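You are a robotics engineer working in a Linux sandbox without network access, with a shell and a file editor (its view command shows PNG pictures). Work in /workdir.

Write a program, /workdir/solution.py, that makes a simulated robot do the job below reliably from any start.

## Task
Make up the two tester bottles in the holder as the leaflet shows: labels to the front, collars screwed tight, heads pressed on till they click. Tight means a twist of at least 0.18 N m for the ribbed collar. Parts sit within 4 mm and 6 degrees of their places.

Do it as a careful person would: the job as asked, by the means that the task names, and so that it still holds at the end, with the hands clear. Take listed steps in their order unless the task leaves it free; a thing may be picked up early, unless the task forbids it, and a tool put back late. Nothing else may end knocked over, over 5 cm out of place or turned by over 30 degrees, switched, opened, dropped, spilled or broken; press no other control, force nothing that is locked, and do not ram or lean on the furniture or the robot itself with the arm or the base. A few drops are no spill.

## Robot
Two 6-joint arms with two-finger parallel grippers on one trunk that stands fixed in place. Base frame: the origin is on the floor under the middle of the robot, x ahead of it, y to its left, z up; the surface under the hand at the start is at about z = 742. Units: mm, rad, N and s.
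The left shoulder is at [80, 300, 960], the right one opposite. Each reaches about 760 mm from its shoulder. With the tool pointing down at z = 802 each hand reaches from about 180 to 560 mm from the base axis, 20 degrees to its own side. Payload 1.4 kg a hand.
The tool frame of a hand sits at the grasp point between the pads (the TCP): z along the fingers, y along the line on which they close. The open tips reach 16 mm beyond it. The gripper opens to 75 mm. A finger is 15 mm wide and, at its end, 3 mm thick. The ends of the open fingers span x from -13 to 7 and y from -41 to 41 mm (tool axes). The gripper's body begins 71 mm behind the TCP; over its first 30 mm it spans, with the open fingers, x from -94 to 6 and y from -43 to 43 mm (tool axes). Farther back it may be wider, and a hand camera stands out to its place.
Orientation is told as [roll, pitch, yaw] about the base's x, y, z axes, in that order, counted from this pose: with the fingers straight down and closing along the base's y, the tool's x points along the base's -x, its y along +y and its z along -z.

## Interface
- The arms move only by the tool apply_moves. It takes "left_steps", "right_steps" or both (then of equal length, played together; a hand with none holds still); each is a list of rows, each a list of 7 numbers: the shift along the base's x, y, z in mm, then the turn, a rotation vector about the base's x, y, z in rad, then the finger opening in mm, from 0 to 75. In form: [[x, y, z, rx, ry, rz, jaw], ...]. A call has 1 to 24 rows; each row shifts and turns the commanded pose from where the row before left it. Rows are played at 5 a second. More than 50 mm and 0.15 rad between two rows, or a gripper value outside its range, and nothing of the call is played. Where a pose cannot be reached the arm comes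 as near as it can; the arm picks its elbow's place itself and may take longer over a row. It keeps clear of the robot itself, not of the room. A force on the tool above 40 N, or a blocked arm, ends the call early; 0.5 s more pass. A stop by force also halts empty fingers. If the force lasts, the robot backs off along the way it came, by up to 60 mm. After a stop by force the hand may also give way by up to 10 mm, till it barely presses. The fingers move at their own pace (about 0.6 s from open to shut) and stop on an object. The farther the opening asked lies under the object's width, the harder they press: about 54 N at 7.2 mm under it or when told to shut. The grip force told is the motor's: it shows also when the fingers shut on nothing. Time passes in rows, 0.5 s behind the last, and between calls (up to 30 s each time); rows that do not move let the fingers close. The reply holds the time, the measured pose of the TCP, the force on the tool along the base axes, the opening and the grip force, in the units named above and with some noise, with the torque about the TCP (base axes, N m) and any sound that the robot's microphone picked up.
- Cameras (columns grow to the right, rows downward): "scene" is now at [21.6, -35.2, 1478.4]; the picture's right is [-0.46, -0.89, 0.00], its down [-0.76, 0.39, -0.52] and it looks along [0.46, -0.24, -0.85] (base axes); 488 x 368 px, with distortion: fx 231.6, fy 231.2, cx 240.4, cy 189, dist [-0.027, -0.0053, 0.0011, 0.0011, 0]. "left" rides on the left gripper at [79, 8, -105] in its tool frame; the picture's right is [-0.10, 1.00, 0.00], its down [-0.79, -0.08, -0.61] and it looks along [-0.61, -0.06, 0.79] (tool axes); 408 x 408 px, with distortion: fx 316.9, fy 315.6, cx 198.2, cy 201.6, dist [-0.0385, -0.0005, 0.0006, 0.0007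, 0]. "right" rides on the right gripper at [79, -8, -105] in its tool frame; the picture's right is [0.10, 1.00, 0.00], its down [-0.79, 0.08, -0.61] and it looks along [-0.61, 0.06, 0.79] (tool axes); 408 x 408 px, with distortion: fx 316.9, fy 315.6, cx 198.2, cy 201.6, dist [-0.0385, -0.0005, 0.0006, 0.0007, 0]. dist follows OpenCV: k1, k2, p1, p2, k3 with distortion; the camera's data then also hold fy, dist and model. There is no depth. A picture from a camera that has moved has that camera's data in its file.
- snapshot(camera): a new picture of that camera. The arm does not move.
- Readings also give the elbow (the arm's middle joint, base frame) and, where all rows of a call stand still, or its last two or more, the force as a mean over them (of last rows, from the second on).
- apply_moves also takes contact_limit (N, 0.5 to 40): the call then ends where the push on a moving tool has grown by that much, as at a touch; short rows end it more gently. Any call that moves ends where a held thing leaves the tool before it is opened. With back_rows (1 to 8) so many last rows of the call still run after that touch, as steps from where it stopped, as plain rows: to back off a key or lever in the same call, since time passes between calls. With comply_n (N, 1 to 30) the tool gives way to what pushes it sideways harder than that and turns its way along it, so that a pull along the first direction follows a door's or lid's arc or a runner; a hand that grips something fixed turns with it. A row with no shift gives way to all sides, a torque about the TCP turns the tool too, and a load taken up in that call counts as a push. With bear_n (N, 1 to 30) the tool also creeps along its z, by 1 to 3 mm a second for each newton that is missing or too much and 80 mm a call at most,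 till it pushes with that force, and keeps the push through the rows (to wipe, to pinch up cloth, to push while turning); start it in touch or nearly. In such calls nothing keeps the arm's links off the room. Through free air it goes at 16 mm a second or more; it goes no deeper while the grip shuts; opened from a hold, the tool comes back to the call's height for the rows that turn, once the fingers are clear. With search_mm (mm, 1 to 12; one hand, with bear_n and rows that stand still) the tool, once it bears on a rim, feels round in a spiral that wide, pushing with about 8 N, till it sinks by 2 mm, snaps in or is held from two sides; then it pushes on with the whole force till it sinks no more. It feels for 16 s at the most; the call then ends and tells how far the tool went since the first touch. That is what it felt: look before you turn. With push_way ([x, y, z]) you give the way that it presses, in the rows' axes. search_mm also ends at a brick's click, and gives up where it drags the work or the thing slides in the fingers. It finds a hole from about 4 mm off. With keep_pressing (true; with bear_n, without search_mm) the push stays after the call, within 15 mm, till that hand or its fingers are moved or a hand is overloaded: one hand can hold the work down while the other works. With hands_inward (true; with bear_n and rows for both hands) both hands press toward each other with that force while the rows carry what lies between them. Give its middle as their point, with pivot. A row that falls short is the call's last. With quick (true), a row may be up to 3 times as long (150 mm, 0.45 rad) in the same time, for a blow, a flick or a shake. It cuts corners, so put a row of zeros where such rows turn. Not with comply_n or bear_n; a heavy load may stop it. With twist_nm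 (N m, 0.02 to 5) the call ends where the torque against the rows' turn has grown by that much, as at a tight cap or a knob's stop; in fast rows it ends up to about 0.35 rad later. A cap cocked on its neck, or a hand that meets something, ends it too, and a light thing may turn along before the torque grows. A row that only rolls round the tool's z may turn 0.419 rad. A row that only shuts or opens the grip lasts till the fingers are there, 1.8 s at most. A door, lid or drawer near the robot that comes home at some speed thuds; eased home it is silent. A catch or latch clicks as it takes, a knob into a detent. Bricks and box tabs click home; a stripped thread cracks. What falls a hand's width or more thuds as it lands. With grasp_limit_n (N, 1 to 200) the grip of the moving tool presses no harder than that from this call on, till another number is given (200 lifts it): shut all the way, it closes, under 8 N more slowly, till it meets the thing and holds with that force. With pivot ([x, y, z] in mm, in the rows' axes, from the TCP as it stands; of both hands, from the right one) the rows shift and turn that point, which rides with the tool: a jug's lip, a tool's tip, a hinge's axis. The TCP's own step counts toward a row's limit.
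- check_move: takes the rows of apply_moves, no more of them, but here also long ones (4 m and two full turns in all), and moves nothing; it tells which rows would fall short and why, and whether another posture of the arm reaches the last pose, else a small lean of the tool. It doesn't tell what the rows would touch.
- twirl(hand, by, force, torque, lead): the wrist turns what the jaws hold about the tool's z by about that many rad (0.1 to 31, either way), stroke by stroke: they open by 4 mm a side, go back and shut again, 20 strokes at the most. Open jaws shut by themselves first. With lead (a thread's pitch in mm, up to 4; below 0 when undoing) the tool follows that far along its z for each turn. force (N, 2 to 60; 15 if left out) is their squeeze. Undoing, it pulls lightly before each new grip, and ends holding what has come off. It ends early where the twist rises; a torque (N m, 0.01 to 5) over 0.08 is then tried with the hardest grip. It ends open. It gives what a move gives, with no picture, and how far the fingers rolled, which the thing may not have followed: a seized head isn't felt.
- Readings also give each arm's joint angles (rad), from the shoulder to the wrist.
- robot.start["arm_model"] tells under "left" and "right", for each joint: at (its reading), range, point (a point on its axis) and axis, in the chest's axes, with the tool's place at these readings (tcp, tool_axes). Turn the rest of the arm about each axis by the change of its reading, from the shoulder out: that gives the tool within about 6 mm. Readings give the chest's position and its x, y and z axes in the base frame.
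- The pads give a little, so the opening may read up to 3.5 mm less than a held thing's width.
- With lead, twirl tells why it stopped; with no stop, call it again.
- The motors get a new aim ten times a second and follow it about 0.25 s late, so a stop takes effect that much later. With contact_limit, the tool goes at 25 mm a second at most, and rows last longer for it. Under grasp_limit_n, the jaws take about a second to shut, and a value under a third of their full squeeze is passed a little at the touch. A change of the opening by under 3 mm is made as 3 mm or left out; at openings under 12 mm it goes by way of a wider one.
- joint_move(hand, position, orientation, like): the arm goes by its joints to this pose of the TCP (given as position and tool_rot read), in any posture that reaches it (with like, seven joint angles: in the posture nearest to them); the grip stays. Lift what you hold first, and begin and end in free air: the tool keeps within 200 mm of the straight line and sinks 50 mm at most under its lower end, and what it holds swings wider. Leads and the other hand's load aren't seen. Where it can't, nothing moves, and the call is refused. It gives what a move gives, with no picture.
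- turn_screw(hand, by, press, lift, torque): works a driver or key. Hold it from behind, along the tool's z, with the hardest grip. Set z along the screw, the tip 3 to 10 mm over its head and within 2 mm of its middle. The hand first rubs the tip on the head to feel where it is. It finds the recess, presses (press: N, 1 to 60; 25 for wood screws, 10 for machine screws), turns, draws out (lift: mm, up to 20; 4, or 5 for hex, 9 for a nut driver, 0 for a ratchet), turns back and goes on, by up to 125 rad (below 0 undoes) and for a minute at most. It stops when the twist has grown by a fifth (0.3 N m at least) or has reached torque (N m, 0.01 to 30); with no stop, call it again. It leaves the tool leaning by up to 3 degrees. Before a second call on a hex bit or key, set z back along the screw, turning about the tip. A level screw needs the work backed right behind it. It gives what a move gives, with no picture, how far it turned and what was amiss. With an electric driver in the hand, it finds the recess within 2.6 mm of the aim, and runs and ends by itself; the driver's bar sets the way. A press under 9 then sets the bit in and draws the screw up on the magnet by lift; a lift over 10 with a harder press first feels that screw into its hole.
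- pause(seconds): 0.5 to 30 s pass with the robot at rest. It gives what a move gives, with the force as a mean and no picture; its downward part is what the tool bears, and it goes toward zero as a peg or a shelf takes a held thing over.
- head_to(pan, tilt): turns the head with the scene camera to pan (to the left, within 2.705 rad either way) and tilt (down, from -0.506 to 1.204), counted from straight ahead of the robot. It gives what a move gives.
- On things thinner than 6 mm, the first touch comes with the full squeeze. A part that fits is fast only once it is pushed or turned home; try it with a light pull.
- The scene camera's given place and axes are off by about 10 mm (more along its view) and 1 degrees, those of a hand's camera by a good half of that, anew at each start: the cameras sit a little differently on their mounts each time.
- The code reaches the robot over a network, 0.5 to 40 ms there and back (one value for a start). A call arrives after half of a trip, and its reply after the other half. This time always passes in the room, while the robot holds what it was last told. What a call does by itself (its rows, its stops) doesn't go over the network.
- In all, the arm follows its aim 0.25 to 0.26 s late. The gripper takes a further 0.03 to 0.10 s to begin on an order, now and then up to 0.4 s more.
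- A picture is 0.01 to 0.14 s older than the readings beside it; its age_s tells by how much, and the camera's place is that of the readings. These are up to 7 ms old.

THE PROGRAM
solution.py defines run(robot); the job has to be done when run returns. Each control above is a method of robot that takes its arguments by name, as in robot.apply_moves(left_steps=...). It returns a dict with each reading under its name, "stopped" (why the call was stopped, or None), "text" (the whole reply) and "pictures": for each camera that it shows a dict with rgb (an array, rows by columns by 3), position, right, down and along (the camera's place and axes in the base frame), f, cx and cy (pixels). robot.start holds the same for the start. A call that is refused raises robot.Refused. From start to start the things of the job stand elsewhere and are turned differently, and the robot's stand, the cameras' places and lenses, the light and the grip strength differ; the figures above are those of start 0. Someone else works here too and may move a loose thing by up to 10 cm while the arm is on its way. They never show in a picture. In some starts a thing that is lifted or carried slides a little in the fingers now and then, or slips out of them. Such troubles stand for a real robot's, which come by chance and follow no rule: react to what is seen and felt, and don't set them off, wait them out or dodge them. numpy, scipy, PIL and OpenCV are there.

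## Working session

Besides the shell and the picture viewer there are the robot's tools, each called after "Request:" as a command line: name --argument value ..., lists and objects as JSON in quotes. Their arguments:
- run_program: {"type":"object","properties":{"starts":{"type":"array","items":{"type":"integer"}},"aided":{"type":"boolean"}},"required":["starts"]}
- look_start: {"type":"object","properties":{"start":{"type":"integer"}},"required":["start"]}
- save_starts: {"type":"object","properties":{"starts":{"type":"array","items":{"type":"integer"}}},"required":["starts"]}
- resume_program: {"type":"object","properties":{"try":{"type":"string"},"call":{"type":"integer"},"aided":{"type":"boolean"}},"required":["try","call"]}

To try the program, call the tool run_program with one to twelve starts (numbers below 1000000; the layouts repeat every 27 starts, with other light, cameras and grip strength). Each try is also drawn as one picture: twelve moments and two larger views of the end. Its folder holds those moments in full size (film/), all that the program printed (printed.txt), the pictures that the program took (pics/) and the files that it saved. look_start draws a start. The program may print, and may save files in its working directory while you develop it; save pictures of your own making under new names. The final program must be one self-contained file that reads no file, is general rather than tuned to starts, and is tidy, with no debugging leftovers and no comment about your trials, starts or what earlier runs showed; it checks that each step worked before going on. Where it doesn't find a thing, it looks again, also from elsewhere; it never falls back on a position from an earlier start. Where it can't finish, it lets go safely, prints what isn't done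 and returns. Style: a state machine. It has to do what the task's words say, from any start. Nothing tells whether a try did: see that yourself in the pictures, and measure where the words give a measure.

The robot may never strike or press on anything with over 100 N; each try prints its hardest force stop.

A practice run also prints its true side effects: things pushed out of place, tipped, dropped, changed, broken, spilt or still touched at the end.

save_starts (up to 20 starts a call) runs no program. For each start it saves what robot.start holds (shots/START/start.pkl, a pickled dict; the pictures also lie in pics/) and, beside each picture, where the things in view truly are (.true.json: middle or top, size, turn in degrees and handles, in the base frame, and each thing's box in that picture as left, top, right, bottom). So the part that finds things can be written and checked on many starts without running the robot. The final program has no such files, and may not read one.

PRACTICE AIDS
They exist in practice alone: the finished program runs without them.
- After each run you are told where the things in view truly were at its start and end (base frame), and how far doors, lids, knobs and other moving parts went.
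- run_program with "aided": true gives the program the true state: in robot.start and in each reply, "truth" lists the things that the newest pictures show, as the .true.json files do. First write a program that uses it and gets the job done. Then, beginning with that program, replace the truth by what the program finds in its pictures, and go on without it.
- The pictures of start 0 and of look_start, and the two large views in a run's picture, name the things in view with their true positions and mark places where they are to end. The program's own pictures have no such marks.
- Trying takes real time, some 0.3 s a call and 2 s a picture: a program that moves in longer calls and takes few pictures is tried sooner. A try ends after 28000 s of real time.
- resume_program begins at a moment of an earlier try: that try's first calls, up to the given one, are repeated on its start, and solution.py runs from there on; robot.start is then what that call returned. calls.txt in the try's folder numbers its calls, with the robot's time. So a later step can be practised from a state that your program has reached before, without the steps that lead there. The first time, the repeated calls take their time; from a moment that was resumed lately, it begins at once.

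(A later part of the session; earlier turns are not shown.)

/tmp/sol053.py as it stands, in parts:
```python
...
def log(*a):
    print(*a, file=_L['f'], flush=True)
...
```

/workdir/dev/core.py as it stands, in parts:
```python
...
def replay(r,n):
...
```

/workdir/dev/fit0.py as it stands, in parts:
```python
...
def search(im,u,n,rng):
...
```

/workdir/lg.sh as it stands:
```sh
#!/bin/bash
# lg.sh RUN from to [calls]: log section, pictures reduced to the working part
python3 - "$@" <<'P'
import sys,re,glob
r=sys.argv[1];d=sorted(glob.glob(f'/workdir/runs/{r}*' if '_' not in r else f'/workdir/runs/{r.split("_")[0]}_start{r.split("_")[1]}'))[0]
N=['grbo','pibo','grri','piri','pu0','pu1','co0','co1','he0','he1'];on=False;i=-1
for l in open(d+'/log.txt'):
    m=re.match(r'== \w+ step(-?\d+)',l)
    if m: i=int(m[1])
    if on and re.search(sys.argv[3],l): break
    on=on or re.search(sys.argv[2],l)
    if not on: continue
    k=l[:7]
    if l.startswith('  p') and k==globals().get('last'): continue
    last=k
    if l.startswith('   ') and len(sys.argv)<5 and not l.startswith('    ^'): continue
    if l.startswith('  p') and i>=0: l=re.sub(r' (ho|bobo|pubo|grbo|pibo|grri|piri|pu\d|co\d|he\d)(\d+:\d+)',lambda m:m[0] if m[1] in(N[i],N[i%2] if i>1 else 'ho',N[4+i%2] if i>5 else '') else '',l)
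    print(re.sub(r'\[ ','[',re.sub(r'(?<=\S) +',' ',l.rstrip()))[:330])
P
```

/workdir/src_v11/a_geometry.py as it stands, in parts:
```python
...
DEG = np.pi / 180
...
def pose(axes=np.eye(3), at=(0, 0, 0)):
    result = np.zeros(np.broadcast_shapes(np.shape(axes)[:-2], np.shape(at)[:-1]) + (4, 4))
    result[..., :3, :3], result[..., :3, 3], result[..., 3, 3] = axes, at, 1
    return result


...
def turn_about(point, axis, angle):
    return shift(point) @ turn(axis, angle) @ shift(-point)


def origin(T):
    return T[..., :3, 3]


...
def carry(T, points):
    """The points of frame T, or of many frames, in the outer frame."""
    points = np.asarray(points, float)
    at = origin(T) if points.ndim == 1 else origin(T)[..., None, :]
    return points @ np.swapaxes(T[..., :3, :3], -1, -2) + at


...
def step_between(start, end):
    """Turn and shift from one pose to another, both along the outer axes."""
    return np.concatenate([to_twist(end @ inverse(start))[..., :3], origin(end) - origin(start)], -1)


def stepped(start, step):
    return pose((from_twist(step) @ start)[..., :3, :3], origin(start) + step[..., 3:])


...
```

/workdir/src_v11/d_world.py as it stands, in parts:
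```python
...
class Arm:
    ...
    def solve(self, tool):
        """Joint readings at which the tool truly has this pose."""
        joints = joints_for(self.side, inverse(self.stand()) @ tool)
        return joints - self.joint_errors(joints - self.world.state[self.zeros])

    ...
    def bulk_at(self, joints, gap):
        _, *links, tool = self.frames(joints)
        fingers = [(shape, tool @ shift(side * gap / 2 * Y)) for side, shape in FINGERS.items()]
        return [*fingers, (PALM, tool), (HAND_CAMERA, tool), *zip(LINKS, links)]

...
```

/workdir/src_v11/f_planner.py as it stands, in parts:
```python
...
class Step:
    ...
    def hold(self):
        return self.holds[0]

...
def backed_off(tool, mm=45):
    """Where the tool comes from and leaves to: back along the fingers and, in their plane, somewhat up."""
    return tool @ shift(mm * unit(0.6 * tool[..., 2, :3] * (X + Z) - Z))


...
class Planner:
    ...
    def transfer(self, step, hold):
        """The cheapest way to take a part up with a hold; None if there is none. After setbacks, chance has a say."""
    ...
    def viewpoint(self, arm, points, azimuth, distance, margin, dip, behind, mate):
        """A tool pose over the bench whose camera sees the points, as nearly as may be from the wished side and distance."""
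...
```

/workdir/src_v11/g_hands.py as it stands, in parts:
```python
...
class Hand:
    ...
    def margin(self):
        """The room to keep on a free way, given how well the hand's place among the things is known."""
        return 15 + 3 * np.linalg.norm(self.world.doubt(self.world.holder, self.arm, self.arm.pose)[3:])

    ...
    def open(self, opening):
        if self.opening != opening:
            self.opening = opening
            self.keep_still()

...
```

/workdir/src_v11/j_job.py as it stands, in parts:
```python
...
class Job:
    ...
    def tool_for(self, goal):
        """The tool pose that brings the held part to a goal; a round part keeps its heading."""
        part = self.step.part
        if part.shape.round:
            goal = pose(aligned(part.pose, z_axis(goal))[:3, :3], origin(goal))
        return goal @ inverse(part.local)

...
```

```bash
cd /workdir && grep -n "^==\|^!!" runs/061_start312/log.txt | sed -n 1,50p; ./lg.sh 061_312 '== CARRY step1' '== LOCATE' | cut -c1-260 | head -70; cat dev/v.py
```

```text
1:== SURVEY step0 green bottle call0 cpu0
20:== INSPECT step0 green bottle call12 cpu9
51:== CHOOSE step0 green bottle call36 cpu21
53:== PICK step0 green bottle call37 cpu22
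67:== CHOOSE step0 green bottle call49 cpu22
69:== CARRY step0 green bottle call50 cpu23
76:== INSERT step0 green bottle call55 cpu25
84:== RELEASE step0 green bottle call62 cpu26
88:== CHECK step0 green bottle call64 cpu26
92:== CHOOSE step0 green bottle call67 cpu27
94:== PICK step1 pink bottle call68 cpu27
104:== CHOOSE step1 pink bottle call77 cpu28
106:== CARRY step1 pink bottle call78 cpu28
114:!! Trouble it has turned in the fingers
115:== RECOVER step1 pink bottle call84 cpu30
120:== CHOOSE step1 pink bottle call88 cpu30
122:== CARRY step1 pink bottle call89 cpu31
123:== SET_ASIDE step1 pink bottle call89 cpu31
138:== CHOOSE step1 pink bottle call101 cpu33
140:== PICK step1 pink bottle call102 cpu34
152:== CHOOSE step1 pink bottle call113 cpu36
154:== CARRY step1 pink bottle call114 cpu36
162:== INSERT step1 pink bottle call121 cpu37
190:== RELEASE step1 pink bottle call142 cpu41
194:== CHECK step1 pink bottle call144 cpu41
199:!! Trouble it does not sit right
200:== RECOVER step1 pink bottle call147 cpu42
205:== CHOOSE step1 pink bottle call151 cpu42
207:== PICK step1 pink bottle call152 cpu42
217:== CHOOSE step1 pink bottle call160 cpu44
219:== CARRY step1 pink bottle call161 cpu44
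224:== INSERT step1 pink bottle call164 cpu44
241:== RELEASE step1 pink bottle call176 cpu46
245:== CHECK step1 pink bottle call178 cpu46
250:!! Trouble it is not where it was
251:== RECOVER step1 pink bottle call181 cpu47
255:== CHOOSE step1 pink bottle call184 cpu47
257:== LOCATE step1 pink bottle call185 cpu47
290:== PICK step1 pink bottle call209 cpu80
291:== RAKE step1 pink bottle call209 cpu81
304:== LOCATE step1 pink bottle call221 cpu91
327:== PICK step1 pink bottle call239 cpu124
328:== RAKE step1 pink bottle call239 cpu125
341:== LOCATE step1 pink bottle call251 cpu134
367:== PICK step1 pink bottle call269 cpu166
368:== RAKE step1 pink bottle call269 cpu166
382:== LOCATE step1 pink bottle call281 cpu176
394:== PICK step1 pink bottle call290 cpu192
395:== RAKE step1 pink bottle call290 cpu193
408:== LOCATE step1 pink bottle call301 cpu202
== CARRY step1 pink bottle call78 cpu28
  p37 r ho543:70 pibo201:53 seat[-1. 1.6 49.6] ax[0.1 -0.2] yaw-0.1 btilt0.0 inhand[-2.2 0. 4.5] a[-49.3 0.2] T[-4.7 -4.4 1.7]/1 T[-2. -5.5 3.1]
  p38 l pibo177:84 seat[-1.6 7.8 50.4] ax[0.8 -1.2] yaw-171.0 btilt0.0 inhand[-0.8 1. 2.2] a[-49.9 0.7] T[-3.4 0.4 2.4]/1 T[-1.9 -5.6 3. ]
  p39 r ho543:70 pibo139:87 seat[1.7 0.9 49.8] ax[-0.4 -0.7] yaw-168.4 btilt0.0 inhand[-2. 0.6 4.3] a[-49.5 0.1] T[-2.5 -5.8 0.7]/1 T[-2. -5.4 1.9]
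!! Trouble it has turned in the fingers
== RECOVER step1 pink bottle call84 cpu30
== CHOOSE step1 pink bottle call88 cpu30
  p40 s ho209:66 pibo25:92 seat[2.8 0.5 75.4] ax[-0.5 -0.4] yaw-168.5 btilt0.0 inhand[-2. 0.6 4.3] a[-49.5 0.1] T[-1.6 -4.9 1.1]/1 T[-2. -5.4 1.8]
== CARRY step1 pink bottle call89 cpu31
== SET_ASIDE step1 pink bottle call89 cpu31
  p41 r ho335:69 pibo141:78 inhand[-2.4 0.4 4.9] a[-49.5 0.2] T[-2.4 -4.9 2.6]/1 T[-2.2 -5.4 3.1]
  p42 l ho62:97 pibo181:84 inhand[-1.8 1.1 4.7] a[-50. -0.2] T[-2.4 -1.3 1. ]/1 T[-2.1 -5.7 3.2]
  p43 r ho336:70 pibo140:76 inhand[-2.3 0.7 5.1] a[-49.3 -0.1] T[-1.2 -3.4 1.5]/1 T[-2.1 -5.8 3.5]
  p44 l ho146:94 pibo184:82 inhand[-1.6 1.2 4.4] a[-50. -0.2] T[-2.1 -1. 1. ]/1 T[-2.1 -5.8 3.3]
  p45 r ho337:72 pibo133:80 inhand[-2. 0.8 4.9] a[-49.5 -0.1] T[-1.1 -3. 1. ]/1 T[-2.1 -5.8 3.5]
  p46 l ho55:91 pibo177:74 T[-1.1 -4.3 1.1] T[-1.1 -5.8 3.7]
== CHOOSE step1 pink bottle call101 cpu33
  p47 s ho3:71 pibo15:100 T[-0.5 -4.9 1.1] T[-1.3 -5.5 3.7]
== PICK step1 pink bottle call102 cpu34
  p48 r ho389:89 pibo240:86 T[-0.4 -7.7 0.7] T[-1.2 -5.5 3.2]
  p49 r ho401:89 pibo276:76 T[-0.3 -7.4 0.7] T[-1.2 -5.5 3.1]
  p50 r ho373:90 pibo295:74 T[-0.3 -7.2 0.8] T[-1.2 -5.5 3.1]
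== CHOOSE step1 pink bottle call113 cpu36
  p51 s ho60:68 pibo21:100 inhand[-0.4 0.5 3.1] a[-28.7 -0.3] T[-0.3 -5.7 1.3] T[-1.2 -5.5 3.1]
== CARRY step1 pink bottle call114 cpu36
  p52 l ho495:67 pibo210:96 seat[-1.3 -1. 52.8] ax[0.1 -0.1] yaw-1.8 btilt0.0 inhand[-0.8 -0.1 3.1] a[-28.7 -0.1] T[-0.5 -4.9 2.1] T[0.1 -5.7 3.2]
  p53 r ho81:55 pibo273:81 seat[-2.9 3.5 52.8] ax[0.1 -1.1] yaw-1.5 btilt0.0 inhand[-2.5 0.2 4.2] a[-27.9 0. ] T[-1.7 -1.5 2.5] T[0.1 -5.7 3.7]
  p54 l ho494:67 pibo210:95 seat[-3.1 0.2 53. ] ax[0.1 -0.1] yaw-1.4 btilt0.1 inhand[-2.5 0.2 4.2] a[-28.8 0.1] T[-2.2 -3.3 3.1] T[0.1 -5.6 4. ]
== INSERT step1 pink bottle call121 cpu37
  p55 r ho76:61 pibo258:78 seat[-2. 2.4 43.2] ax[0.1 -0.8] yaw-0.4 btilt0.1 inhand[-3.1 0.2 4.9] a[-28.1 0. ] T[-4.4 -1.5 3.5] T[0.8 -5.8 4.2]
  p56 l ho482:68 pibo218:90 seat[-2. 0.6 43. ] ax[0.2 -0.3] yaw-0.2 btilt0.1 inhand[-3. 0.3 4.9] a[-28.6 0. ] T[-4.5 -2.4 3.4] T[0.7 -5.8 4.4]
  p57 r ho75:61 pibo258:77 seat[0.1 2.8 45. ] ax[-0.1 -0.9] yaw-0.0 btilt0.1 inhand[-3.3 0.2 5.2] a[-28.1 0. ] T[-3.5 -1.4 3.4] T[0.8 -5.8 4.4]
  p58 l ho485:68 pibo213:88 seat[0. 1.1 45. ] ax[-0. -0.4] yaw0.2 btilt0.1 inhand[-3.2 0.2 5.1] a[-28.6 -0. ] T[-3.6 -2.3 3.5] T[0.8 -5.8 4.4]
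  p59 r ho79:61 pibo257:75 seat[0.1 0.6 44.2] ax[-0.1 -0.3] yaw-0.1 btilt0.1 inhand[-3.4 0.2 5.3] a[-28.2 -0. ] T[-3.7 -1.9 3.6] T[0.9 -5.9 4.4]
  p60 l ho483:69 pibo216:89 seat[-0. -1.4 44. ] ax[-0.1 0.3] yaw0.2 btilt0.1 inhand[-3.2 0.2 5.2] a[-28.7 -0. ] T[-3.9 -3. 3.6] T[0.8 -5.9 4.5]
  p61 r ho77:58 pibo255:77 seat[-0.1 1.6 45. ] ax[-0. -0.5] yaw-0.1 btilt0.1 inhand[-3.4 0.2 5.3] a[-28.2 0. ] T[-3.6 -2.1 3.6] T[0.9 -5.9 4.5]
  p62 l ho485:68 pibo215:88 seat[-0.2 -0.2 45. ] ax[0. -0.] yaw0.2 btilt0.1 inhand[-3.2 0.2 5.1] a[-28.7 -0. ] T[-3.8 -3.1 3.7] T[0.9 -5.9 4.6]
  p63 r ho83:63 pibo254:77 seat[-2.3 2.1 34.3] ax[0.4 -0.5] yaw-0.2 btilt0.1 inhand[-3.4 0.3 5.3] a[-28.3 0.1] T[-4.2 -2.4 3.9] T[0.9 -5.9 4.5]
  p64 l ho478:69 pibo207:93 seat[-2.4 1. 33.9] ax[0.5 -0.1] yaw0.0 btilt0.1 inhand[-3.4 0.3 5.3] a[-28.7 0. ] T[-4.3 -3. 3.4] T[0.8 -5.9 4.4]
== RELEASE step1 pink bottle call142 cpu41
== CHECK step1 pink bottle call144 cpu41
  p65 s ho105:58 pibo69:84 seat[-2.7 2.4 1.5] ax[0.9 -1. ] yaw0.5 btilt0.1 T[-2.8 -3.7 6.2] T[0.2 -5.7 4.6]
  p66 l ho478:67 pibo209:89 seat[-1.5 0.4 -0.2] ax[0.6 -0.4] yaw-0.2 btilt0.1 T[-1.8 -4.9 4.3] T[0.2 -5.7 4.4]
  p67 r ho137:59 pibo240:75 seat[0.2 -0.1 -0.2] ax[-0.1 -0.2] yaw-0.1 btilt0.1 T[-1.5 -5.1 4.2] T[-0.4 -5.5 4.4]
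!! Trouble it does not sit right
== RECOVER step1 pink bottle call147 cpu42
== CHOOSE step1 pink bottle call151 cpu42
  p68 s ho196:64 pibo72:73 seat[2. -1. 0.8] ax[-0.7 -0.7] yaw-1.6 btilt0.1 T[-0.8 -6.6 5.3]
== PICK step1 pink bottle call152 cpu42
  p69 r ho114:87 pibo324:87 seat[0.9 -0.2 0.6] ax[-0.6 -0.3] yaw0.1 btilt0.1 T[-2. -5. 5.1] T[-0.8 -5.2 4.5]
  p70 r ho183:86 pibo393:85 seat[1. -0.2 0.5] ax[-0.6 -0.3] yaw0.3 btilt0.1 T[-2. -4.9 4.9] T[-0.9 -5.2 4.4]
  p71 r ho208:87 pibo431:88 seat[0.9 -0.2 0.5] ax[-0.5 -0.2] yaw0.2 btilt0.1 T[-2. -4.8 4.7] T[-0.9 -5.1 4.2]
== CHOOSE step1 pink bottle call160 cpu44
  p72 s ho196:63 pibo63:93 seat[1.1 0.3 53.8] ax[0. -0.6] yaw0.5 btilt0.1 inhand[-2.4 0.3 4.3] a[-29. -0.5] T[-2. -3.8 4.9] T[-0.9 -5.1 4.1]
== CARRY step1 pink bottle call161 cpu44
  p73 r ho43:84 pibo413:76 seat[7.3 -2.4 46.6] ax[-0.5 0.5] yaw-0.5 btilt0.1 inhand[-3.7 0.3 10.6] a[-28.8 0. ] T[3. -3.6 -1.1]/1 T[-1. -5. 4.2]
  p74 l seat[7.3 -2.4 46.6] ax[-0.5 0.5] yaw-0.5 btilt0.1 inhand[-3.7 0.3 10.6] a[-28.8 0. ] T[3. -3.6 -1.1]/1 T[-1. -5. 4.2]
== INSERT step1 pink bottle call164 cpu44
  p75 r ho72:87 pibo407:78 seat[-0.7 -1.2 42.3] ax[0.2 0.3] yaw-0.3 btilt0.1 inhand[-4. 0.4 11.2] a[-28.9 0. ] T[3.5 -3.9 -1.4]/1 T[-0.9 -5.2 4.3]
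  p76 l seat[-0.7 -1.2 42.3] ax[0.2 0.3] yaw-0.3 btilt0.1 inhand[-4. 0.4 11.2] a[-28.9 0. ] T[3.5 -3.9 -1.4]/1 T[-0.9 -5.2 4.3]
  p77 r ho62:86 pibo406:78 seat[0.4 -0.7 43.3] ax[0.2 0.3] yaw-0.3 btilt0.1 inhand[-4.1 0.4 11.4] a[-29. 0.] T[3.5 -3.7 -1.3]/1 T[-1. -5.2 4.3]
  p78 l seat[0.4 -0.7 43.3] ax[0.2 0.3] yaw-0.3 btilt0.1 inhand[-4.1 0.4 11.4] a[-29. 0.] T[3.5 -3.7 -1.3]/1 T[-1. -5.2 4.3]
  p79 r ho92:90 pibo406:78 seat[-0.9 1.2 34.8] ax[0.2 -0. ] yaw0.2 btilt0.1 inhand[-4.2 0.4 11.5] a[-29.1 0. ] T[3.4 -4.1 -0.8]/1 T[-1. -5.2 4.3]
  p80 l seat[-0.9 1.2 34.8] ax[0.2 -0. ] yaw0.2 btilt0.1 inhand[-4.2 0.4 11.5] a[-29.1 0. ] T[3.4 -4.1 -0.8]/1 T[-1. -5.2 4.3]
== RELEASE step1 pink bottle call176 cpu46
== CHECK step1 pink bottle call178 cpu46
  p81 s ho221:64 pibo47:38 T[-51.2 7.7 75.3]/115 T[-0.9 -5.3 4.2]
  p82 l T[-51.2 7.7 75.3]/115 T[-0.9 -5.3 4.2]
  p83 r ho189:67 pibo372:39 T[-51.1 7.4 75.2]/115 T[-1. -5.3 4.3]
!! Trouble it is not where it was
exec(open('/workdir/dev/core.py').read())
ims=[]
for n in sys.argv[2:]:
    job,pic=replay(sys.argv[1],n);ims.append(draw(job.world,pic,1.2,n))
sheet(ims,3)
```

```bash
cd /workdir && sed -n 186,250p runs/061_start312/log.txt | cut -c1-330; python3 dev/v.py 061_start312 66 67 71 73 75 79
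```

```text
  p63 r pibo269:66 seat[-2.4  1.1 28.8] ax[0.2 0.6] yaw0.6 btilt0.1 inhand[-2.4  0.8 11. ] a[-29.3   0.3] T[-4.5 -1.8 -1.6] T[ 0.9 -5.9  4.5]
  p64 l ho478:69 bobo89:73 pubo258:75 grbo153:95 pibo207:93 pu099:80 pu110:87 co048:85 he018:91 he128:83 seat[-2.4  1.  33.9] ax[ 0.5 -0.1] yaw0.0 btilt0.1 inhand[-3.4  0.3  5.3] a[-28.7   0. ] T[-4.3 -3.   3.4] T[ 0.8 -5.9  4.4]
   c142 t200 r n8 d[ -0.2  -0.3 -33.3] r[ 0.  -0.2  0.1] j0  -> [ 503.4 -172.4  912.8] F[ 0.1 -0.3  0.4] M[0.05, 0.05, 0.03] g21.1/21.9  
      lag [ 1.1 -1.5 -0.9] [ -1.1  -4.8  11.4 -13.8   6.4  -3.2]
== RELEASE step1 pink bottle call142 cpu41
   c143 t201 r n2 d[0. 0. 0.] r[0. 0. 0.] j39  -> [ 504.7 -172.9  911.5] F[3.5 0.8 0.6] M[0.0, 0.02, -0.03] g39.1/0.0  
   c144 t203 r n5 d[ -0.3 -14.3  41.7] r[-0.1 -0.1 -0. ] j39  -> [ 505.7 -188.2  953.2] F[-3.1  0.9 -0.8] M[-0.03, -0.05, -0.03] g39.1/0.1  
      lag [-1.9  0.5  0.7] [ 0.5  0.9 -4.6 12.2 -3.3 -3.5]
== CHECK step1 pink bottle call144 cpu41
  p65 s ho105:58 bobo45:92 pubo155:81 grbo64:74 pibo69:84 piri23:57 pu011:89 pu12:82 co021:82 co122:73 he019:94 he121:93 seat[-2.7  2.4  1.5] ax[ 0.9 -1. ] yaw0.5 btilt0.1 T[-2.8 -3.7  6.2] T[ 0.2 -5.7  4.6]
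  p66 l ho478:67 bobo89:75 pubo258:75 grbo154:94 pibo209:89 pu099:74 pu110:89 co048:87 he018:91 he128:83 seat[-1.5  0.4 -0.2] ax[ 0.6 -0.4] yaw-0.2 btilt0.1 T[-1.8 -4.9  4.3] T[ 0.2 -5.7  4.4]
  p67 r ho137:59 bobo103:85 grbo118:82 pibo240:75 grri32:77 seat[ 0.2 -0.1 -0.2] ax[-0.1 -0.2] yaw-0.1 btilt0.1 T[-1.5 -5.1  4.2] T[-0.4 -5.5  4.4]
  p67 r pibo241:86 seat[ 2.3 -3.5  2.6] ax[-0.7 -0.8] yaw-1.4 btilt0.1 T[-0.7 -9.3  7.1] T[-0.4 -5.5  4.4]
!! Trouble it does not sit right
== RECOVER step1 pink bottle call147 cpu42
   c148 t205 l n2 d[0. 0. 0.] r[0. 0. 0.] j75  -> [275.1 -15.  890.5] F[ 0.4 -0.3 -0.2] M[0.02, -0.02, 0.0] g75.1/0.0  
   c149 t206 r n2 d[0. 0. 0.] r[0. 0. 0.] j39  -> [ 505.7 -188.2  953.2] F[-2.6  0.3 -1.2] M[0.0, -0.01, -0.06] g39.1/0.0  
   c150 t210 l n18 d[-38.6 529.5 145.2] r[-0.9 16.4 83.2] j75  -> [ 237.3  514.3 1034.9] F[ 1.1 -0.4 -1.7] M[0.05, 0.01, 0.02] g75.1/0.1  
   c151 t214 r n21 d[-269.2 -318.5   85.9] r[ -11.4   13.5 -133.9] j39  -> [ 236.9 -506.3 1039.1] F[ 1.6 -1.   1.9] M[0.05, -0.03, 0.0] g39.1/0.0  
== CHOOSE step1 pink bottle call151 cpu42
  p68 s ho196:64 bobo94:87 pubo193:74 grbo68:71 pibo72:73 grri23:60 piri27:61 pu023:80 pu122:78 co024:80 co119:88 he016:94 he118:100 seat[ 2.  -1.   0.8] ax[-0.7 -0.7] yaw-1.6 btilt0.1 T[-0.8 -6.6  5.3]
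== PICK step1 pink bottle call152 cpu42
   c153 t218 r n13 d[248.4 331.2 -82.2] r[ -3.7 -14.3  52.9] j39  -> [ 483.4 -174.6  958.7] F[ 1.3 -0.3  1.6] M[0.02, 0.05, 0.04] g39.1/0.1  
  p69 r ho114:87 bobo6:76 pubo97:94 grbo300:81 pibo324:87 seat[ 0.9 -0.2  0.6] ax[-0.6 -0.3] yaw0.1 btilt0.1 T[-2.  -5.   5.1] T[-0.8 -5.2  4.5]
   c155 t220 r n4 d[  7.2   1.  -25.6] r[-0.5  0.1  1.6] j39  -> [ 490.7 -174.8  932.9] F[2.2 0.5 1.4] M[-0.05, 0.03, -0.09] g39.1/0.0  
  p70 r ho183:86 pubo74:91 grbo268:83 pibo393:85 seat[ 1.  -0.2  0.5] ax[-0.6 -0.3] yaw0.3 btilt0.1 T[-2.  -4.9  4.9] T[-0.9 -5.2  4.4]
   c157 t221 r n4 d[  5.9   0.7 -17.2] r[0.  0.  0.2] j39  -> [ 497.2 -173.6  916.1] F[1.9 0.9 1.6] M[0.0, 0.04, -0.06] g39.1/0.0  
  p71 r ho208:87 pubo64:93 grbo210:86 pibo431:88 seat[ 0.9 -0.2  0.5] ax[-0.5 -0.2] yaw0.2 btilt0.1 T[-2.  -4.8  4.7] T[-0.9 -5.1  4.2]
   c159 t223 r n3 d[0. 0. 0.] r[0. 0. 0.] j0 {'grasp_limit_n': 25} -> [ 497.7 -173.7  915.1] F[0.4 0.6 1.2] M[-0.02, 0.04, 0.01] g21.8/20.8  
   c160 t225 r n6 d[ 1.3 -0.4 54.6] r[-0.  0.  0.] j0  -> [ 498.6 -174.3  967.7] F[-2.1 -0.3 -2. ] M[-0.02, -0.05, -0.02] g21.8/20.6  
      lag [-0.3  0.3  2.3] [ 1.  -1.9 -6.2  7.4  0.8  0.8]
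== CHOOSE step1 pink bottle call160 cpu44
  p72 s ho196:63 bobo94:87 pubo108:78 grbo68:74 pibo63:93 grri23:61 piri27:62 pu08:91 pu11:100 co023:83 co124:83 he018:95 he118:91 seat[ 1.1  0.3 53.8] ax[ 0.  -0.6] yaw0.5 btilt0.1 inhand[-2.4  0.3  4.3] a[-29.   -0.5] T[-2.  -3.8  4.9] T[-0.9 -5.1  4.1]
== CARRY step1 pink bottle call161 cpu44
   c162 t226 r n2 d[-0.8  1.2 -3.4] r[-0.6  0.1 -0.6] j0  -> [ 498.1 -173.   966.3] F[4.  0.  0.9] M[0.01, 0.04, 0.0] g21.8/20.9  
  p73 r ho43:84 pubo52:93 grbo227:84 pibo413:76 seat[ 7.3 -2.4 46.6] ax[-0.5  0.5] yaw-0.5 btilt0.1 inhand[-3.7  0.3 10.6] a[-28.8   0. ] T[ 3.  -3.6 -1.1]/1 T[-1.  -5.   4.2]
  p73 r pibo400:78 seat[ 3.5 -3.6 45. ] ax[2.  1.1] yaw-0.8 btilt0.1 inhand[-5.1  0.5 13.4] a[-30.9   0.2] T[ 2.6 -3.7 -2.7]/1 T[-1.  -5.   4.2]
  p74 l  seat[ 7.3 -2.4 46.6] ax[-0.5  0.5] yaw-0.5 btilt0.1 inhand[-3.7  0.3 10.6] a[-28.8   0. ] T[ 3.  -3.6 -1.1]/1 T[-1.  -5.   4.2]
== INSERT step1 pink bottle call164 cpu44
   c165 t228 r n2 d[-5.4  1.3 -2.6] r[0.5 0.4 0.6] j0  -> [ 492.1 -172.2  961.7] F[2.2 1.  1.2] M[-0.03, 0.02, 0.0] g21.8/21.1  
   c166 t229 r n2 d[0.1 0.1 0.4] r[ 0.1 -0.1  0. ] j0  -> [ 492.  -172.1  962.4] F[3.1 1.5 0. ] M[-0.05, 0.01, 0.02] g21.8/21.3  
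   c167 t230 r n2 d[0.1 0.1 0.3] r[ 0.1 -0.  -0. ] j0  -> [ 492.1 -172.   962.3] F[-1.7 -0.5 -0.6] M[-0.04, 0.01, -0.02] g21.8/20.9  
  p75 r ho72:87 bobo4:63 pubo62:93 grbo287:85 pibo407:78 seat[-0.7 -1.2 42.3] ax[0.2 0.3] yaw-0.3 btilt0.1 inhand[-4.   0.4 11.2] a[-28.9   0. ] T[ 3.5 -3.9 -1.4]/1 T[-0.9 -5.2  4.3]
  p75 r pibo397:78 seat[-4.6 -2.3 41. ] ax[2.6 1. ] yaw-0.8 btilt0.1 inhand[-5.2  0.4 13.5] a[-31.    0.2] T[ 2.9 -4.2 -2.7]/1 T[-0.9 -5.2  4.3]
  p76 l  seat[-0.7 -1.2 42.3] ax[0.2 0.3] yaw-0.3 btilt0.1 inhand[-4.   0.4 11.2] a[-28.9   0. ] T[ 3.5 -3.9 -1.4]/1 T[-0.9 -5.2  4.3]
   c170 t231 r n2 d[-0.2 -0.   0.9] r[ 0.1 -0.2  0.3] j0  -> [ 492.6 -171.8  963.2] F[-1.2 -1.6 -1. ] M[0.0, -0.04, 0.02] g21.8/21.0  
  p77 r ho62:86 bobo3:68 pubo58:93 grbo282:81 pibo406:78 seat[ 0.4 -0.7 43.3] ax[0.2 0.3] yaw-0.3 btilt0.1 inhand[-4.1  0.4 11.4] a[-29.   0.] T[ 3.5 -3.7 -1.3]/1 T[-1.  -5.2  4.3]
  p77 r pibo401:77 seat[-3.5 -1.9 42.4] ax[2.4 0.9] yaw-0.8 btilt0.1 inhand[-5.1  0.4 13.2] a[-30.9   0.2] T[ 2.7 -4.  -2.3]/1 T[-1.  -5.2  4.3]
  p78 l  seat[ 0.4 -0.7 43.3] ax[0.2 0.3] yaw-0.3 btilt0.1 inhand[-4.1  0.4 11.4] a[-29.   0.] T[ 3.5 -3.7 -1.3]/1 T[-1.  -5.2  4.3]
   c173 t233 r n3 d[-0.5 -0.1 -9.6] r[ 0.  -0.1  0.1] j0  -> [ 491.5 -171.5  955. ] F[3.9 0.9 2.9] M[0.0, 0.2, 0.0] g21.8/21.0  
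  p79 r ho92:90 bobo5:68 pubo55:91 grbo303:80 pibo406:78 seat[-0.9  1.2 34.8] ax[ 0.2 -0. ] yaw0.2 btilt0.1 inhand[-4.2  0.4 11.5] a[-29.1   0. ] T[ 3.4 -4.1 -0.8]/1 T[-1.  -5.2  4.3]
  p79 r pibo403:78 seat[-1.   1.2 34.6] ax[ 0.3 -0. ] yaw0.2 btilt0.1 inhand[-4.4  0.4 12. ] a[-29.3   0. ] T[ 3.5 -4.1 -1.1]/1 T[-1.  -5.2  4.3]
  p80 l  seat[-0.9  1.2 34.8] ax[ 0.2 -0. ] yaw0.2 btilt0.1 inhand[-4.2  0.4 11.5] a[-29.1   0. ] T[ 3.4 -4.1 -0.8]/1 T[-1.  -5.2  4.3]
   c176 t236 r n8 d[ -0.2  -0.6 -33.8] r[-0.  -0.1 -0.1] j0  -> [ 520.5 -169.5  943.3] F[-0.5 -1.1  8.2] M[0.06, -0.03, -0.06] g21.4/20.9  
      lag [-29.1  -2.9 -22.7] [  3.5  13.3  13.5 112.5 -26.5   5.1]
== RELEASE step1 pink bottle call176 cpu46
   c177 t237 r n2 d[0. 0. 0.] r[0. 0. 0.] j39  -> [ 494.5 -173.2  923.5] F[-1.5 -1.8  0.6] M[-0.03, -0.06, -0.03] g39.4/0.0  
      lag [-3.1  0.8 -2.9] [ 2.2 -0.5  8.9  1.  -3.3  4. ]
   c178 t239 r n5 d[-11.6  -2.1  45.2] r[-0.1 -0.5 -0. ] j39  -> [ 481.3 -174.1  965.3] F[-0.5  0.2 -1.8] M[0.02, -0.05, 0.06] g39.4/0.0  
== CHECK step1 pink bottle call178 cpu46
  p81 s ho221:64 bobo94:88 pubo107:79 grbo68:74 pibo47:38 grri31:59 piri27:56 pu03:81 pu11:100 co020:76 co119:77 he020:95 he118:92 T[-51.2   7.7  75.3]/115 T[-0.9 -5.3  4.2]
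  p82 l  T[-51.2   7.7  75.3]/115 T[-0.9 -5.3  4.2]
  p83 r ho189:67 bobo10:65 pubo84:93 grbo296:79 pibo372:39 T[-51.1   7.4  75.2]/115 T[-1.  -5.3  4.3]
  p83 r pibo369:39 T[-51.1   7.4  75.2]/115 T[-1.  -5.3  4.3]
!! Trouble it is not where it wasTraceback (most recent call last):
  File "/workdir/dev/v.py", line 4, in <module>
    job,pic=replay(sys.argv[1],n);ims.append(draw(job.world,pic,1.2,n))
            ~~~~~~^^^^^^^^^^^^^^^
  File "<string>", line 8, in replay
  File "<string>", line 6, in rundir
IndexError: list index out of range
```

View /tmp/m.png

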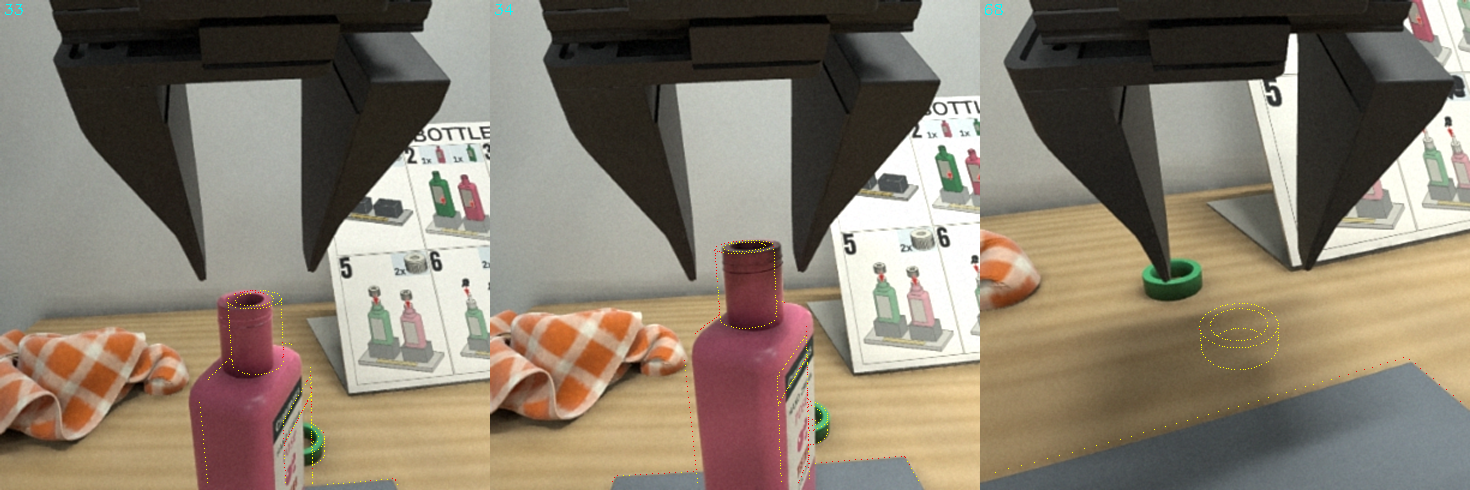

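```bash
cd /workdir && cat dev/core.py; python3 dev/v.py 061_312 63 67 71 73 75 79
```

```text
import glob,os
os.environ.setdefault('OMP_NUM_THREADS','1');os.environ.setdefault('OPENBLAS_NUM_THREADS','1')
for _f in sorted(glob.glob('/workdir/src/[a-y]_*.py'))+['/workdir/dev/z_dev.py']: exec(compile(open(_f).read(),_f,'exec'))
np.set_printoptions(suppress=True,linewidth=200,precision=2)
L=_L;load=_load;short=_short;rel=_rel;true=_true
def rundir(r): return sorted(glob.glob(f'/workdir/runs/{r}*' if '_' not in r else f'/workdir/runs/{r.split("_")[0]}_start{r.split("_")[1]}'))[0]
def replay(r,n):
    d=rundir(r);job=_load(f'{d}/st/p{int(n):03d}.job',None);_L['job']=job
    cam,data,_L['truth']=pickle.load(open(f'{d}/st/p{int(n):03d}.pkl','rb'));data['rgb']=cv2.imdecode(data['rgb'],1)
    pic=Picture(cam,data);pic.rgb=data['rgb'];arm=job.world.arms.get(cam)
    for t,c in zip(job.world.bottles,COLOURS): t.shape=bottle_shape(c)
    for t,c in zip(job.world.rings,COLOURS): t.shape=ring_shape(c)
    if arm: arm.move_to(pic.read_pose@inverse(arm.read_mount))
    job.eyes.picture=pic
    return job,pic
def draw(w,pic,k=1.5,label=''):
    im=cv2.resize(pic.rgb,None,fx=k,fy=k,interpolation=cv2.INTER_CUBIC)
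    ts=[t for t in w.things[1:] if t.known]
    if ts:
        o=w.outline(pic,ts)[0]
        for p in ((o.pixel+.5)*k-.5).round().astype(int): im[p[1],p[0]]=(255,255,0) if im[p[1],p[0]].mean()<150 else (255,0,0)
    if pic.camera!='scene': im=np.ascontiguousarray(im[::-1,::-1])
    cv2.putText(im,label,(3,14),0,.5,(0,255,255),1);return im
def sheet(ims,cols):
    H=max(i.shape[0] for i in ims);W=max(i.shape[1] for i in ims)
    ims=[np.pad(i,((0,H-i.shape[0]),(0,W-i.shape[1]),(0,0))) for i in ims];cols=min(cols,len(ims));ims+=[ims[0]*0]*(-len(ims)%cols)
    cv2.imwrite('/tmp/m.png',np.vstack([np.hstack(ims[i:i+cols]) for i in range(0,len(ims),cols)])[...,::-1])
```

View /tmp/m.png

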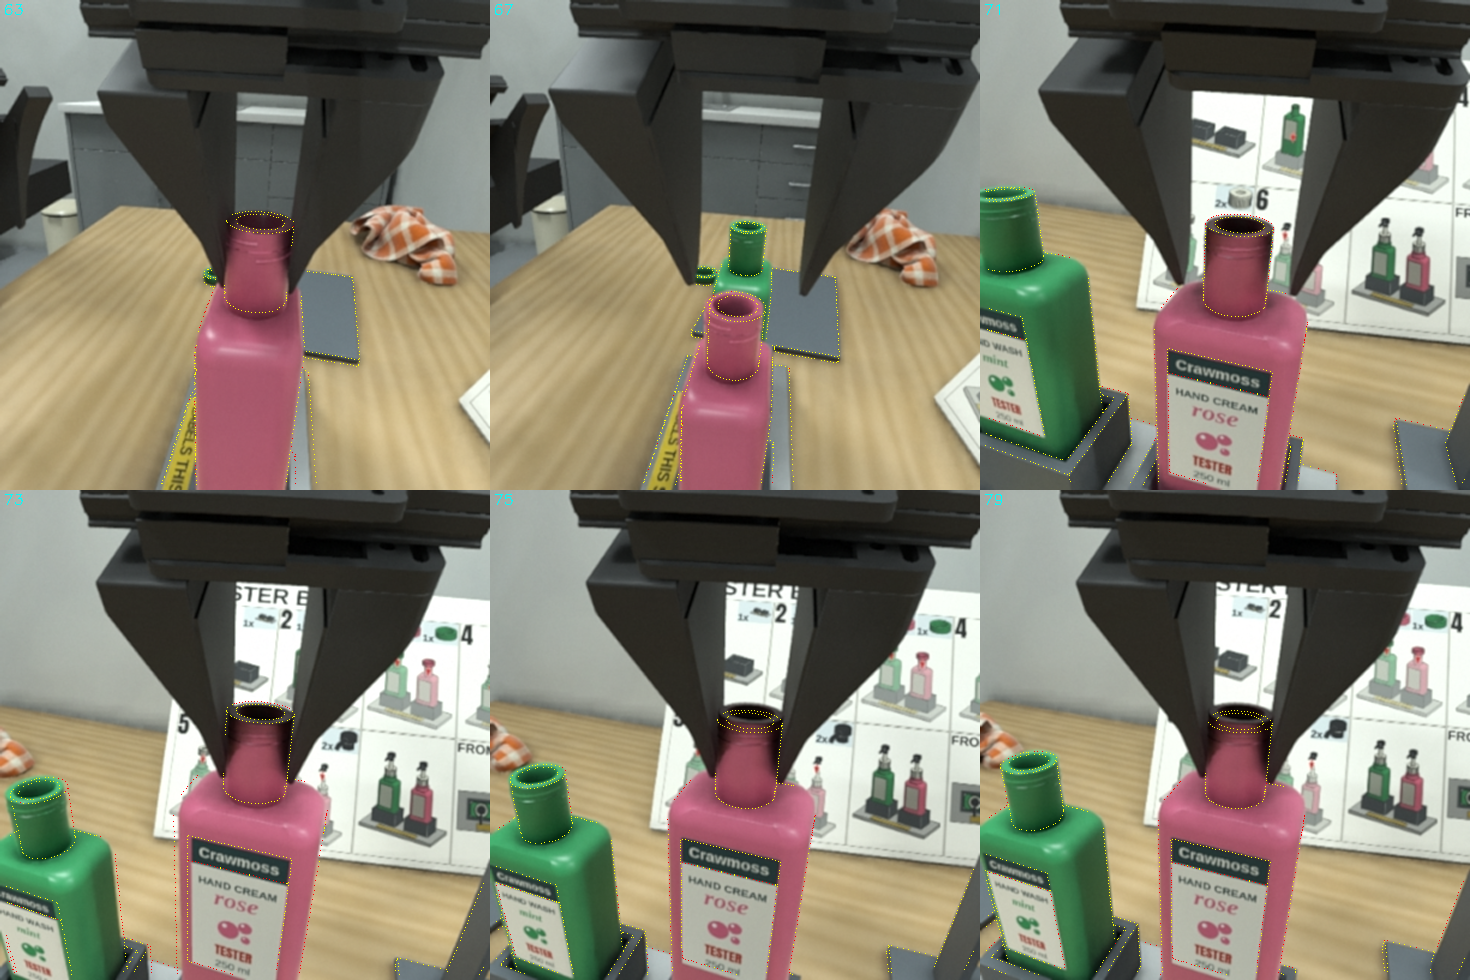

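```bash
cd /workdir && cat src/c_vision.py; grep -n "def bottle_shape" -A22 src/b_shapes.py; grep -n "BACKDROP" src/*
```

```text
# -------------------------------------------------------------------------------------- vision

OPPONENTS = np.array([[1 / 3, 1 / 3, 1 / 3], [-0.5, 1, -0.5], [0.5, 0, -0.5]], np.float32)


def sample(image, pixels):
    flat = pixels.reshape(len(pixels), -1, 2).astype(np.float32)
    values = cv2.remap(image, flat, None, cv2.INTER_LINEAR, borderMode=cv2.BORDER_REPLICATE)
    return values.reshape(pixels.shape[:-1] + image.shape[2:])


class Picture:
    """One picture with its lens; points and rays are in the camera's frame."""

    def __init__(self, camera, data):
        self.camera = camera
        left, _, right = np.linalg.svd(np.column_stack([data["right"], data["down"], data["along"]]))
        self.read_pose = pose(left @ right, data["position"])
        self.focal = np.array([data["f"], data.get("fy", data["f"])])
        self.centre = np.array([data["cx"], data["cy"]])
        self.distortion = np.array(data.get("dist", np.zeros(5)), float)
        self.size = np.array(data["rgb"].shape[1::-1])
        self.colour = cv2.GaussianBlur(np.asarray(data["rgb"], np.float32), (0, 0), 0.7)
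        self.tone = np.log(self.colour + 12) @ OPPONENTS.T

    def distort(self, flat):
        k1, k2, p1, p2, k3 = self.distortion
        x, y = flat[..., 0], flat[..., 1]
        r2 = np.minimum(x * x + y * y, 3.0)
        scale = 1 + r2 * (k1 + r2 * (k2 + r2 * k3))
        return np.stack([x * scale + 2 * p1 * x * y + p2 * (r2 + 2 * x * x),
                         y * scale + 2 * p2 * x * y + p1 * (r2 + 2 * y * y)], -1)

    def project(self, points):
        flat = np.clip(points[..., :2] / np.maximum(points[..., 2:], 1e-3), -9, 9)
        return self.distort(flat) * self.focal + self.centre

    def rays(self, pixels):
        flat = wanted = (pixels - self.centre) / self.focal
        for _ in range(6):
            flat = flat + wanted - self.distort(flat)
        return unit(np.concatenate([flat, np.ones_like(flat[..., :1])], -1))

    def shows(self, pixels, border=4):
        return np.all((pixels > border) & (pixels < self.size - 1 - border), -1)


def cast(bodies, eye, rays, shrink=0.0):
    """What each ray meets among (shape, pose) bodies: distance, paint, normal, and body and solid number."""
    depth, normal = np.full(len(rays), np.inf), np.zeros((len(rays), 3))
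    paint, source = np.zeros(len(rays), int), np.full((len(rays), 2), -1)
    for body, (shape, T) in enumerate(bodies):
        local_eye, local_rays = carry(inverse(T), eye), rays @ T[:3, :3]
        enter, leave, _, _ = ray_span(shape.box, local_eye, local_rays)
        near = np.flatnonzero((enter < leave) & (leave > 0) & (enter < depth))
        for number, solid in enumerate(shape.solids if len(near) else ()):
            reach, facing = solid.hit(local_eye, local_rays[near], shrink)
            closer = reach < depth[near]
            rows = near[closer]
            depth[rows], normal[rows] = reach[closer], facing[closer] @ T[:3, :3].T
            paint[rows], source[rows] = PAINT[solid.paint], (body, number)
    return depth, paint, normal, source


def lit(paint, normal):
    """The tone of painted faces under the light from above."""
    return PAINT_TONE[paint] + SKYLIGHT * (normal[..., 2:] - 1) * X


class Outline:
    """The edge points that some bodies should show in a picture, and the contrast due across each."""
    SPACING = 2.5

    def __init__(self, picture, camera, subjects, bodies, shadows=()):
        eye, to_camera = origin(camera), inverse(camera)
        edges = np.vstack([shape.edges for shape, _ in subjects])
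        owner = np.concatenate([np.full(len(shape.edges), i) for i, (shape, _) in enumerate(subjects)])
        point = np.vstack([carry(T, shape.edges[:, :3]) for shape, T in subjects])
        tangent = np.vstack([shape.edges[:, 3:6] @ T[:3, :3].T for shape, T in subjects])
        rounding = edges[:, 6:7]
        across = np.cross(tangent, point - eye)
        sine = np.clip(rounding / (np.linalg.norm(across, axis=1, keepdims=True) + 1e-9), -1, 1)
        point = point + rounding * (unit(across) * np.sqrt(1 - sine ** 2) + np.cross(tangent, unit(across)) * sine)
        reach = np.linalg.norm(point - eye, axis=1)
        across = np.cross(tangent, unit(point - eye))
        length = edges[:, 7] * np.linalg.norm(across, axis=1) * picture.focal[0] / reach
        chosen = np.arange(len(point)) * 0.618034 % 1 < length / self.SPACING
        keep = np.flatnonzero(chosen & picture.shows(picture.project(carry(to_camera, point))))
        keep = keep[cast(bodies, eye, unit(point[keep] - eye), shrink=0.6)[0] > reach[keep] - 0.5]

        ray, aside = unit(point[keep] - eye), unit(across[keep]) * np.maximum(1.3 / picture.focal[0], 0.8 / reach[keep, None])
        (depth_a, paint_a, normal_a, source_a), (depth_b, paint_b, normal_b, source_b) = (
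            cast(bodies, eye, unit(ray + side * aside)) for side in (1, -1))
        apart = np.abs(np.minimum(depth_a, 1e4) - np.minimum(depth_b, 1e4)) > 8
        creased = np.sum(normal_a * normal_b, 1) < 0.6
        one_solid = np.all(source_a == source_b, 1)
        real = ((paint_a != paint_b) | apart | creased) & ~(one_solid & (rounding[keep, 0] != 0))
        real &= np.minimum(depth_a, depth_b) > reach[keep] - 25
        contrast = lit(paint_a, normal_a) - lit(paint_b, normal_b)
        keep = keep[real]

        self.picture, self.owner, self.reach = picture, owner[keep], reach[keep]
        self.contrast = contrast[real]
        self.variance = (PAINT_SPREAD[paint_a] ** 2 + PAINT_SPREAD[paint_b] ** 2)[real] + (0.3 * self.contrast) ** 2
        for shadow in shadows:
            self.variance[:, 0] += 2 * np.exp(-np.sum((point[keep] - shadow) ** 2, 1) / 22 ** 2)
        self.outward = np.where(depth_a > depth_b, 1.0, -1.0)[real] * ~one_solid[real]
        local = carry(to_camera, point[keep])
        self.pixel = picture.project(local)
        by_shift = np.stack([picture.project(local + 0.01 * axis) - self.pixel for axis in camera[:3, :3]], -1) * 100
        self.by_twist = np.concatenate([np.cross(point[keep, None], by_shift), by_shift], -1)
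        self.along = unit(np.einsum("nij,nj->ni", by_shift, tangent[keep]))
        self.normal = self.along[:, ::-1] * [1, -1]

    def __len__(self):
        return len(self.owner)

    def rough_match(self, rows, pixels, blur):
        """How well each trial placing of some edge points shows their contrast in a blurred picture."""
        tone = cv2.GaussianBlur(self.picture.tone, (0, 0), blur)
        probe = self.normal[rows] * (blur + 0.5)
        telling = self.contrast[rows] / self.variance[rows]
        vague = 1 / (np.sum(telling * self.contrast[rows], 1) + 1)
        seen = sample(tone, pixels + probe) - sample(tone, pixels - probe)
        return np.tanh(vague * (3 * np.einsum("knc,nc->kn", seen, telling) + 7 * vague * np.abs(seen[..., 0])))

    def crossings(self, width):
        """The picture's edges within width of each point, along its normal: offsets and their merit."""
        steps = np.arange(-width - 2, width + 2.1, 0.5)
        line = self.pixel[:, None] + steps[:, None] * self.normal[:, None]
        colour = np.mean([sample(self.picture.colour, line + k * self.along[:, None]) for k in (-1.2, 0, 1.2)], 0)
        slope = np.linalg.norm(colour[:, 2:] - colour[:, :-2], axis=2)
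        before, here, after = slope[:, 2:-4], slope[:, 3:-3], slope[:, 4:-2]
        offset = steps[4:-4] + 0.25 * np.clip((before - after) / (before - 2 * here + after - 1e-6), -1, 1)
        tone = np.log(colour + 12) @ OPPONENTS.T
        seen = tone[:, 8:] - tone[:, :-8]
        misfit = np.sum((seen - 0.8 * self.contrast[:, None]) ** 2 / self.variance[:, None], 2)
        strongest = cv2.dilate(here, np.ones((1, 13)))
        merit = here ** 2 / (here ** 2 + 16) * here / (strongest + 1e-6) / (1 + (misfit / 7) ** 2)
        return offset, merit * ((here >= before) & (here > after))


219:def bottle_shape(paint):
220-    return Shape([bottle_body(paint), barrel(paint, SHOULDER_TOP - 0.1, NECK_TOP, 11.8, bore=8.5),
221-                  sticker("label", (-19.3, 0, 77.7), (0, 38, 54.8)), sticker("band", (-19.3, 0, 110.7), (0, 38, 11.1))],
222-                 [beads((x, y, 10), (x, y, 120), 10) for x in (-9, 9) for y in (-18, 0, 18)]
223-                 + [beads(135 * Z, 148 * Z, 12)], [Z, X, -X, Y, -Y])
224-
225-
226-def ring_shape(paint):
227-    return Shape([barrel(paint, 0.15, 11.85, 18.35, bore=13.4)], [[(*(14 * out + 6 * Z), 5) for out in compass(12)]], [Z, X])
228-
229-
230-# The robot's own parts: a finger (at zero opening) and the palm in the tool's frame, then the links.
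231-FINGER_OUTLINE = np.array([(6.4, 24.16, -52.4), (6, 7.53, -11.81), (5.94, 2.65, 15.72), (4.69, 0.25, 16.34),
232-                           (-7.51, -0.33, 13.21), (-52.4, 2.21, -37.57)])
233-FINGER_WAIST = [(6, 7.53, -11.81), (6, 1.1, -11.81), (-29.6, 0.92, -11.81), (-29.6, 4.5, -11.81)]
234-FINGER_ROOT = [(6.4, 24.16, -52.4), (6, 2.5, -52.4), (-66, 3, -52.4), (-66, 20, -52.4)]
235-
236-
237-def finger_shape(side):
238-    mirror = np.array([1, side, 1])
239-    tip = np.vstack([FINGER_OUTLINE[2:5], [(-7.5, 2.4, 13.2)], FINGER_WAIST]) * mirror
240-    balls = np.vstack([beads((4, 1.5, 14), (2.5, 4, -12), 2, 3.5), beads((-6, 1.5, 12), (-26, 3, -12), 2, 3),
241-                       beads((-1, 1.5, 14), (-12, 4, -12), 2, 3.5), beads((2, 5, -17), (-4, 13, -56), 4, 11),
src/b_shapes.py:262:BACKDROP = Shape([block("other", (445, 0, 300), (400, 2400, 600))])
src/d_world.py:217:        return (spots[..., 0] > BENCH_FRONT) & (behind < BACKDROP.corners[:, 0].min() - 20)
src/d_world.py:300:        return bodies + [(BACKDROP, self.holder.pose)] * self.holder.known
```

```bash
cd /workdir && cat > dev/t70.py <<'E'
exec(open('/workdir/dev/core.py').read())
job,pic=replay('061_312',73)
w=job.world;step=job.step;arm=job.transfer.arm
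tool=job.tool_for(step.goal)
tools = [*stepped(arm.pose, np.linspace(0, 1, 5)[:, None] * step_between(arm.pose, tool)), backed_off(tool),*turn_about(origin(tool), Z, np.array([-4, 4]) * DEG) @ tool]
J=arm.solve(np.array(tools));print(J)
swept = [body for joints in J for body in arm.bulk_at(joints, job.transfer.hold.opening)]
mouth = carry(step.goal, np.outer(step.entry + np.array([-10, 0, 15]), Z))
facing = np.arctan2(-arm.pose[0, 1], arm.pose[1, 1])
h=job.helper
print('margin',h.margin(),facing/DEG)
for mate in (swept,None):
    print(job.planner.viewpoint(h.arm,mouth,facing+arm.side*85*DEG,220,h.margin()+10,20*DEG,[],mate))
E
python3 dev/t70.py
cat > dev/lagstat.py <<'E'
import glob,re,numpy as np,collections
D=collections.defaultdict(list)
for f in sorted(glob.glob('/workdir/runs/0[4-9]*/log.txt')):
    L=open(f).read().split('\n');st=None
    for i,l in enumerate(L):
        m=re.match(r'== (\w+) step(\d+)',l)
        if m:
            if m[1]=='RELEASE' and st=='INSERT':
                p=L[i-1];v=0
                if 'lag' in p: v=np.linalg.norm([float(x) for x in re.search(r'lag \[(.*?)\]',p)[1].split()])
                D[int(m[2])//2].append((round(v,1),f.split('/')[-2],l.split()[-2]))
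            st=m[1]
for k in sorted(D):
    v=np.array([x[0] for x in D[k]]);print(k,len(v),np.percentile(v,[50,90,99]),sorted(D[k])[-5:])
E
python3 dev/lagstat.py
```

```text
[[0.31 0.37 1.49 0.73 1.71 0.18]
 [0.31 0.38 1.54 0.68 1.71 0.18]
 [0.31 0.38 1.58 0.63 1.71 0.18]
 [0.32 0.39 1.62 0.58 1.71 0.18]
 [0.32 0.4  1.66 0.54 1.71 0.18]
 [0.33 0.32 1.6  0.68 1.71 0.19]
 [0.32 0.41 1.65 0.55 1.75 0.25]
 [0.31 0.4  1.67 0.53 1.67 0.12]]
margin 124.22308655274384 3.965741877238282
None
None
0 50 [ 0.     2.3   20.046] [(np.float64(2.3), '061_start314', 'call98'), (np.float64(2.4), '054_start236', 'call103'), (np.float64(2.4), '054_start236', 'call72'), (np.float64(2.4), '061_start317', 'call106'), (np.float64(37.0), '061_start312', 'call176')]
1 44 [0.    0.    3.297] [(0, '061_start320', 'call192'), (0, '061_start321', 'call139'), (0, '061_start321', 'call169'), (np.float64(2.1), '054_start221', 'call134'), (np.float64(4.2), '054_start9118', 'call151')]
2 44 [0.    0.    2.314] [(0, '061_start321', 'call215'), (0, '061_start321', 'call256'), (np.float64(2.1), '061_start320', 'call318'), (np.float64(2.2), '054_start237', 'call267'), (np.float64(2.4), '061_start318', 'call206')]
3 42 [0. 0. 0.] [(0, '061_start319', 'call509'), (0, '061_start320', 'call377'), (0, '061_start320', 'call498'), (0, '061_start321', 'call304'), (0, '061_start321', 'call400')]
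```

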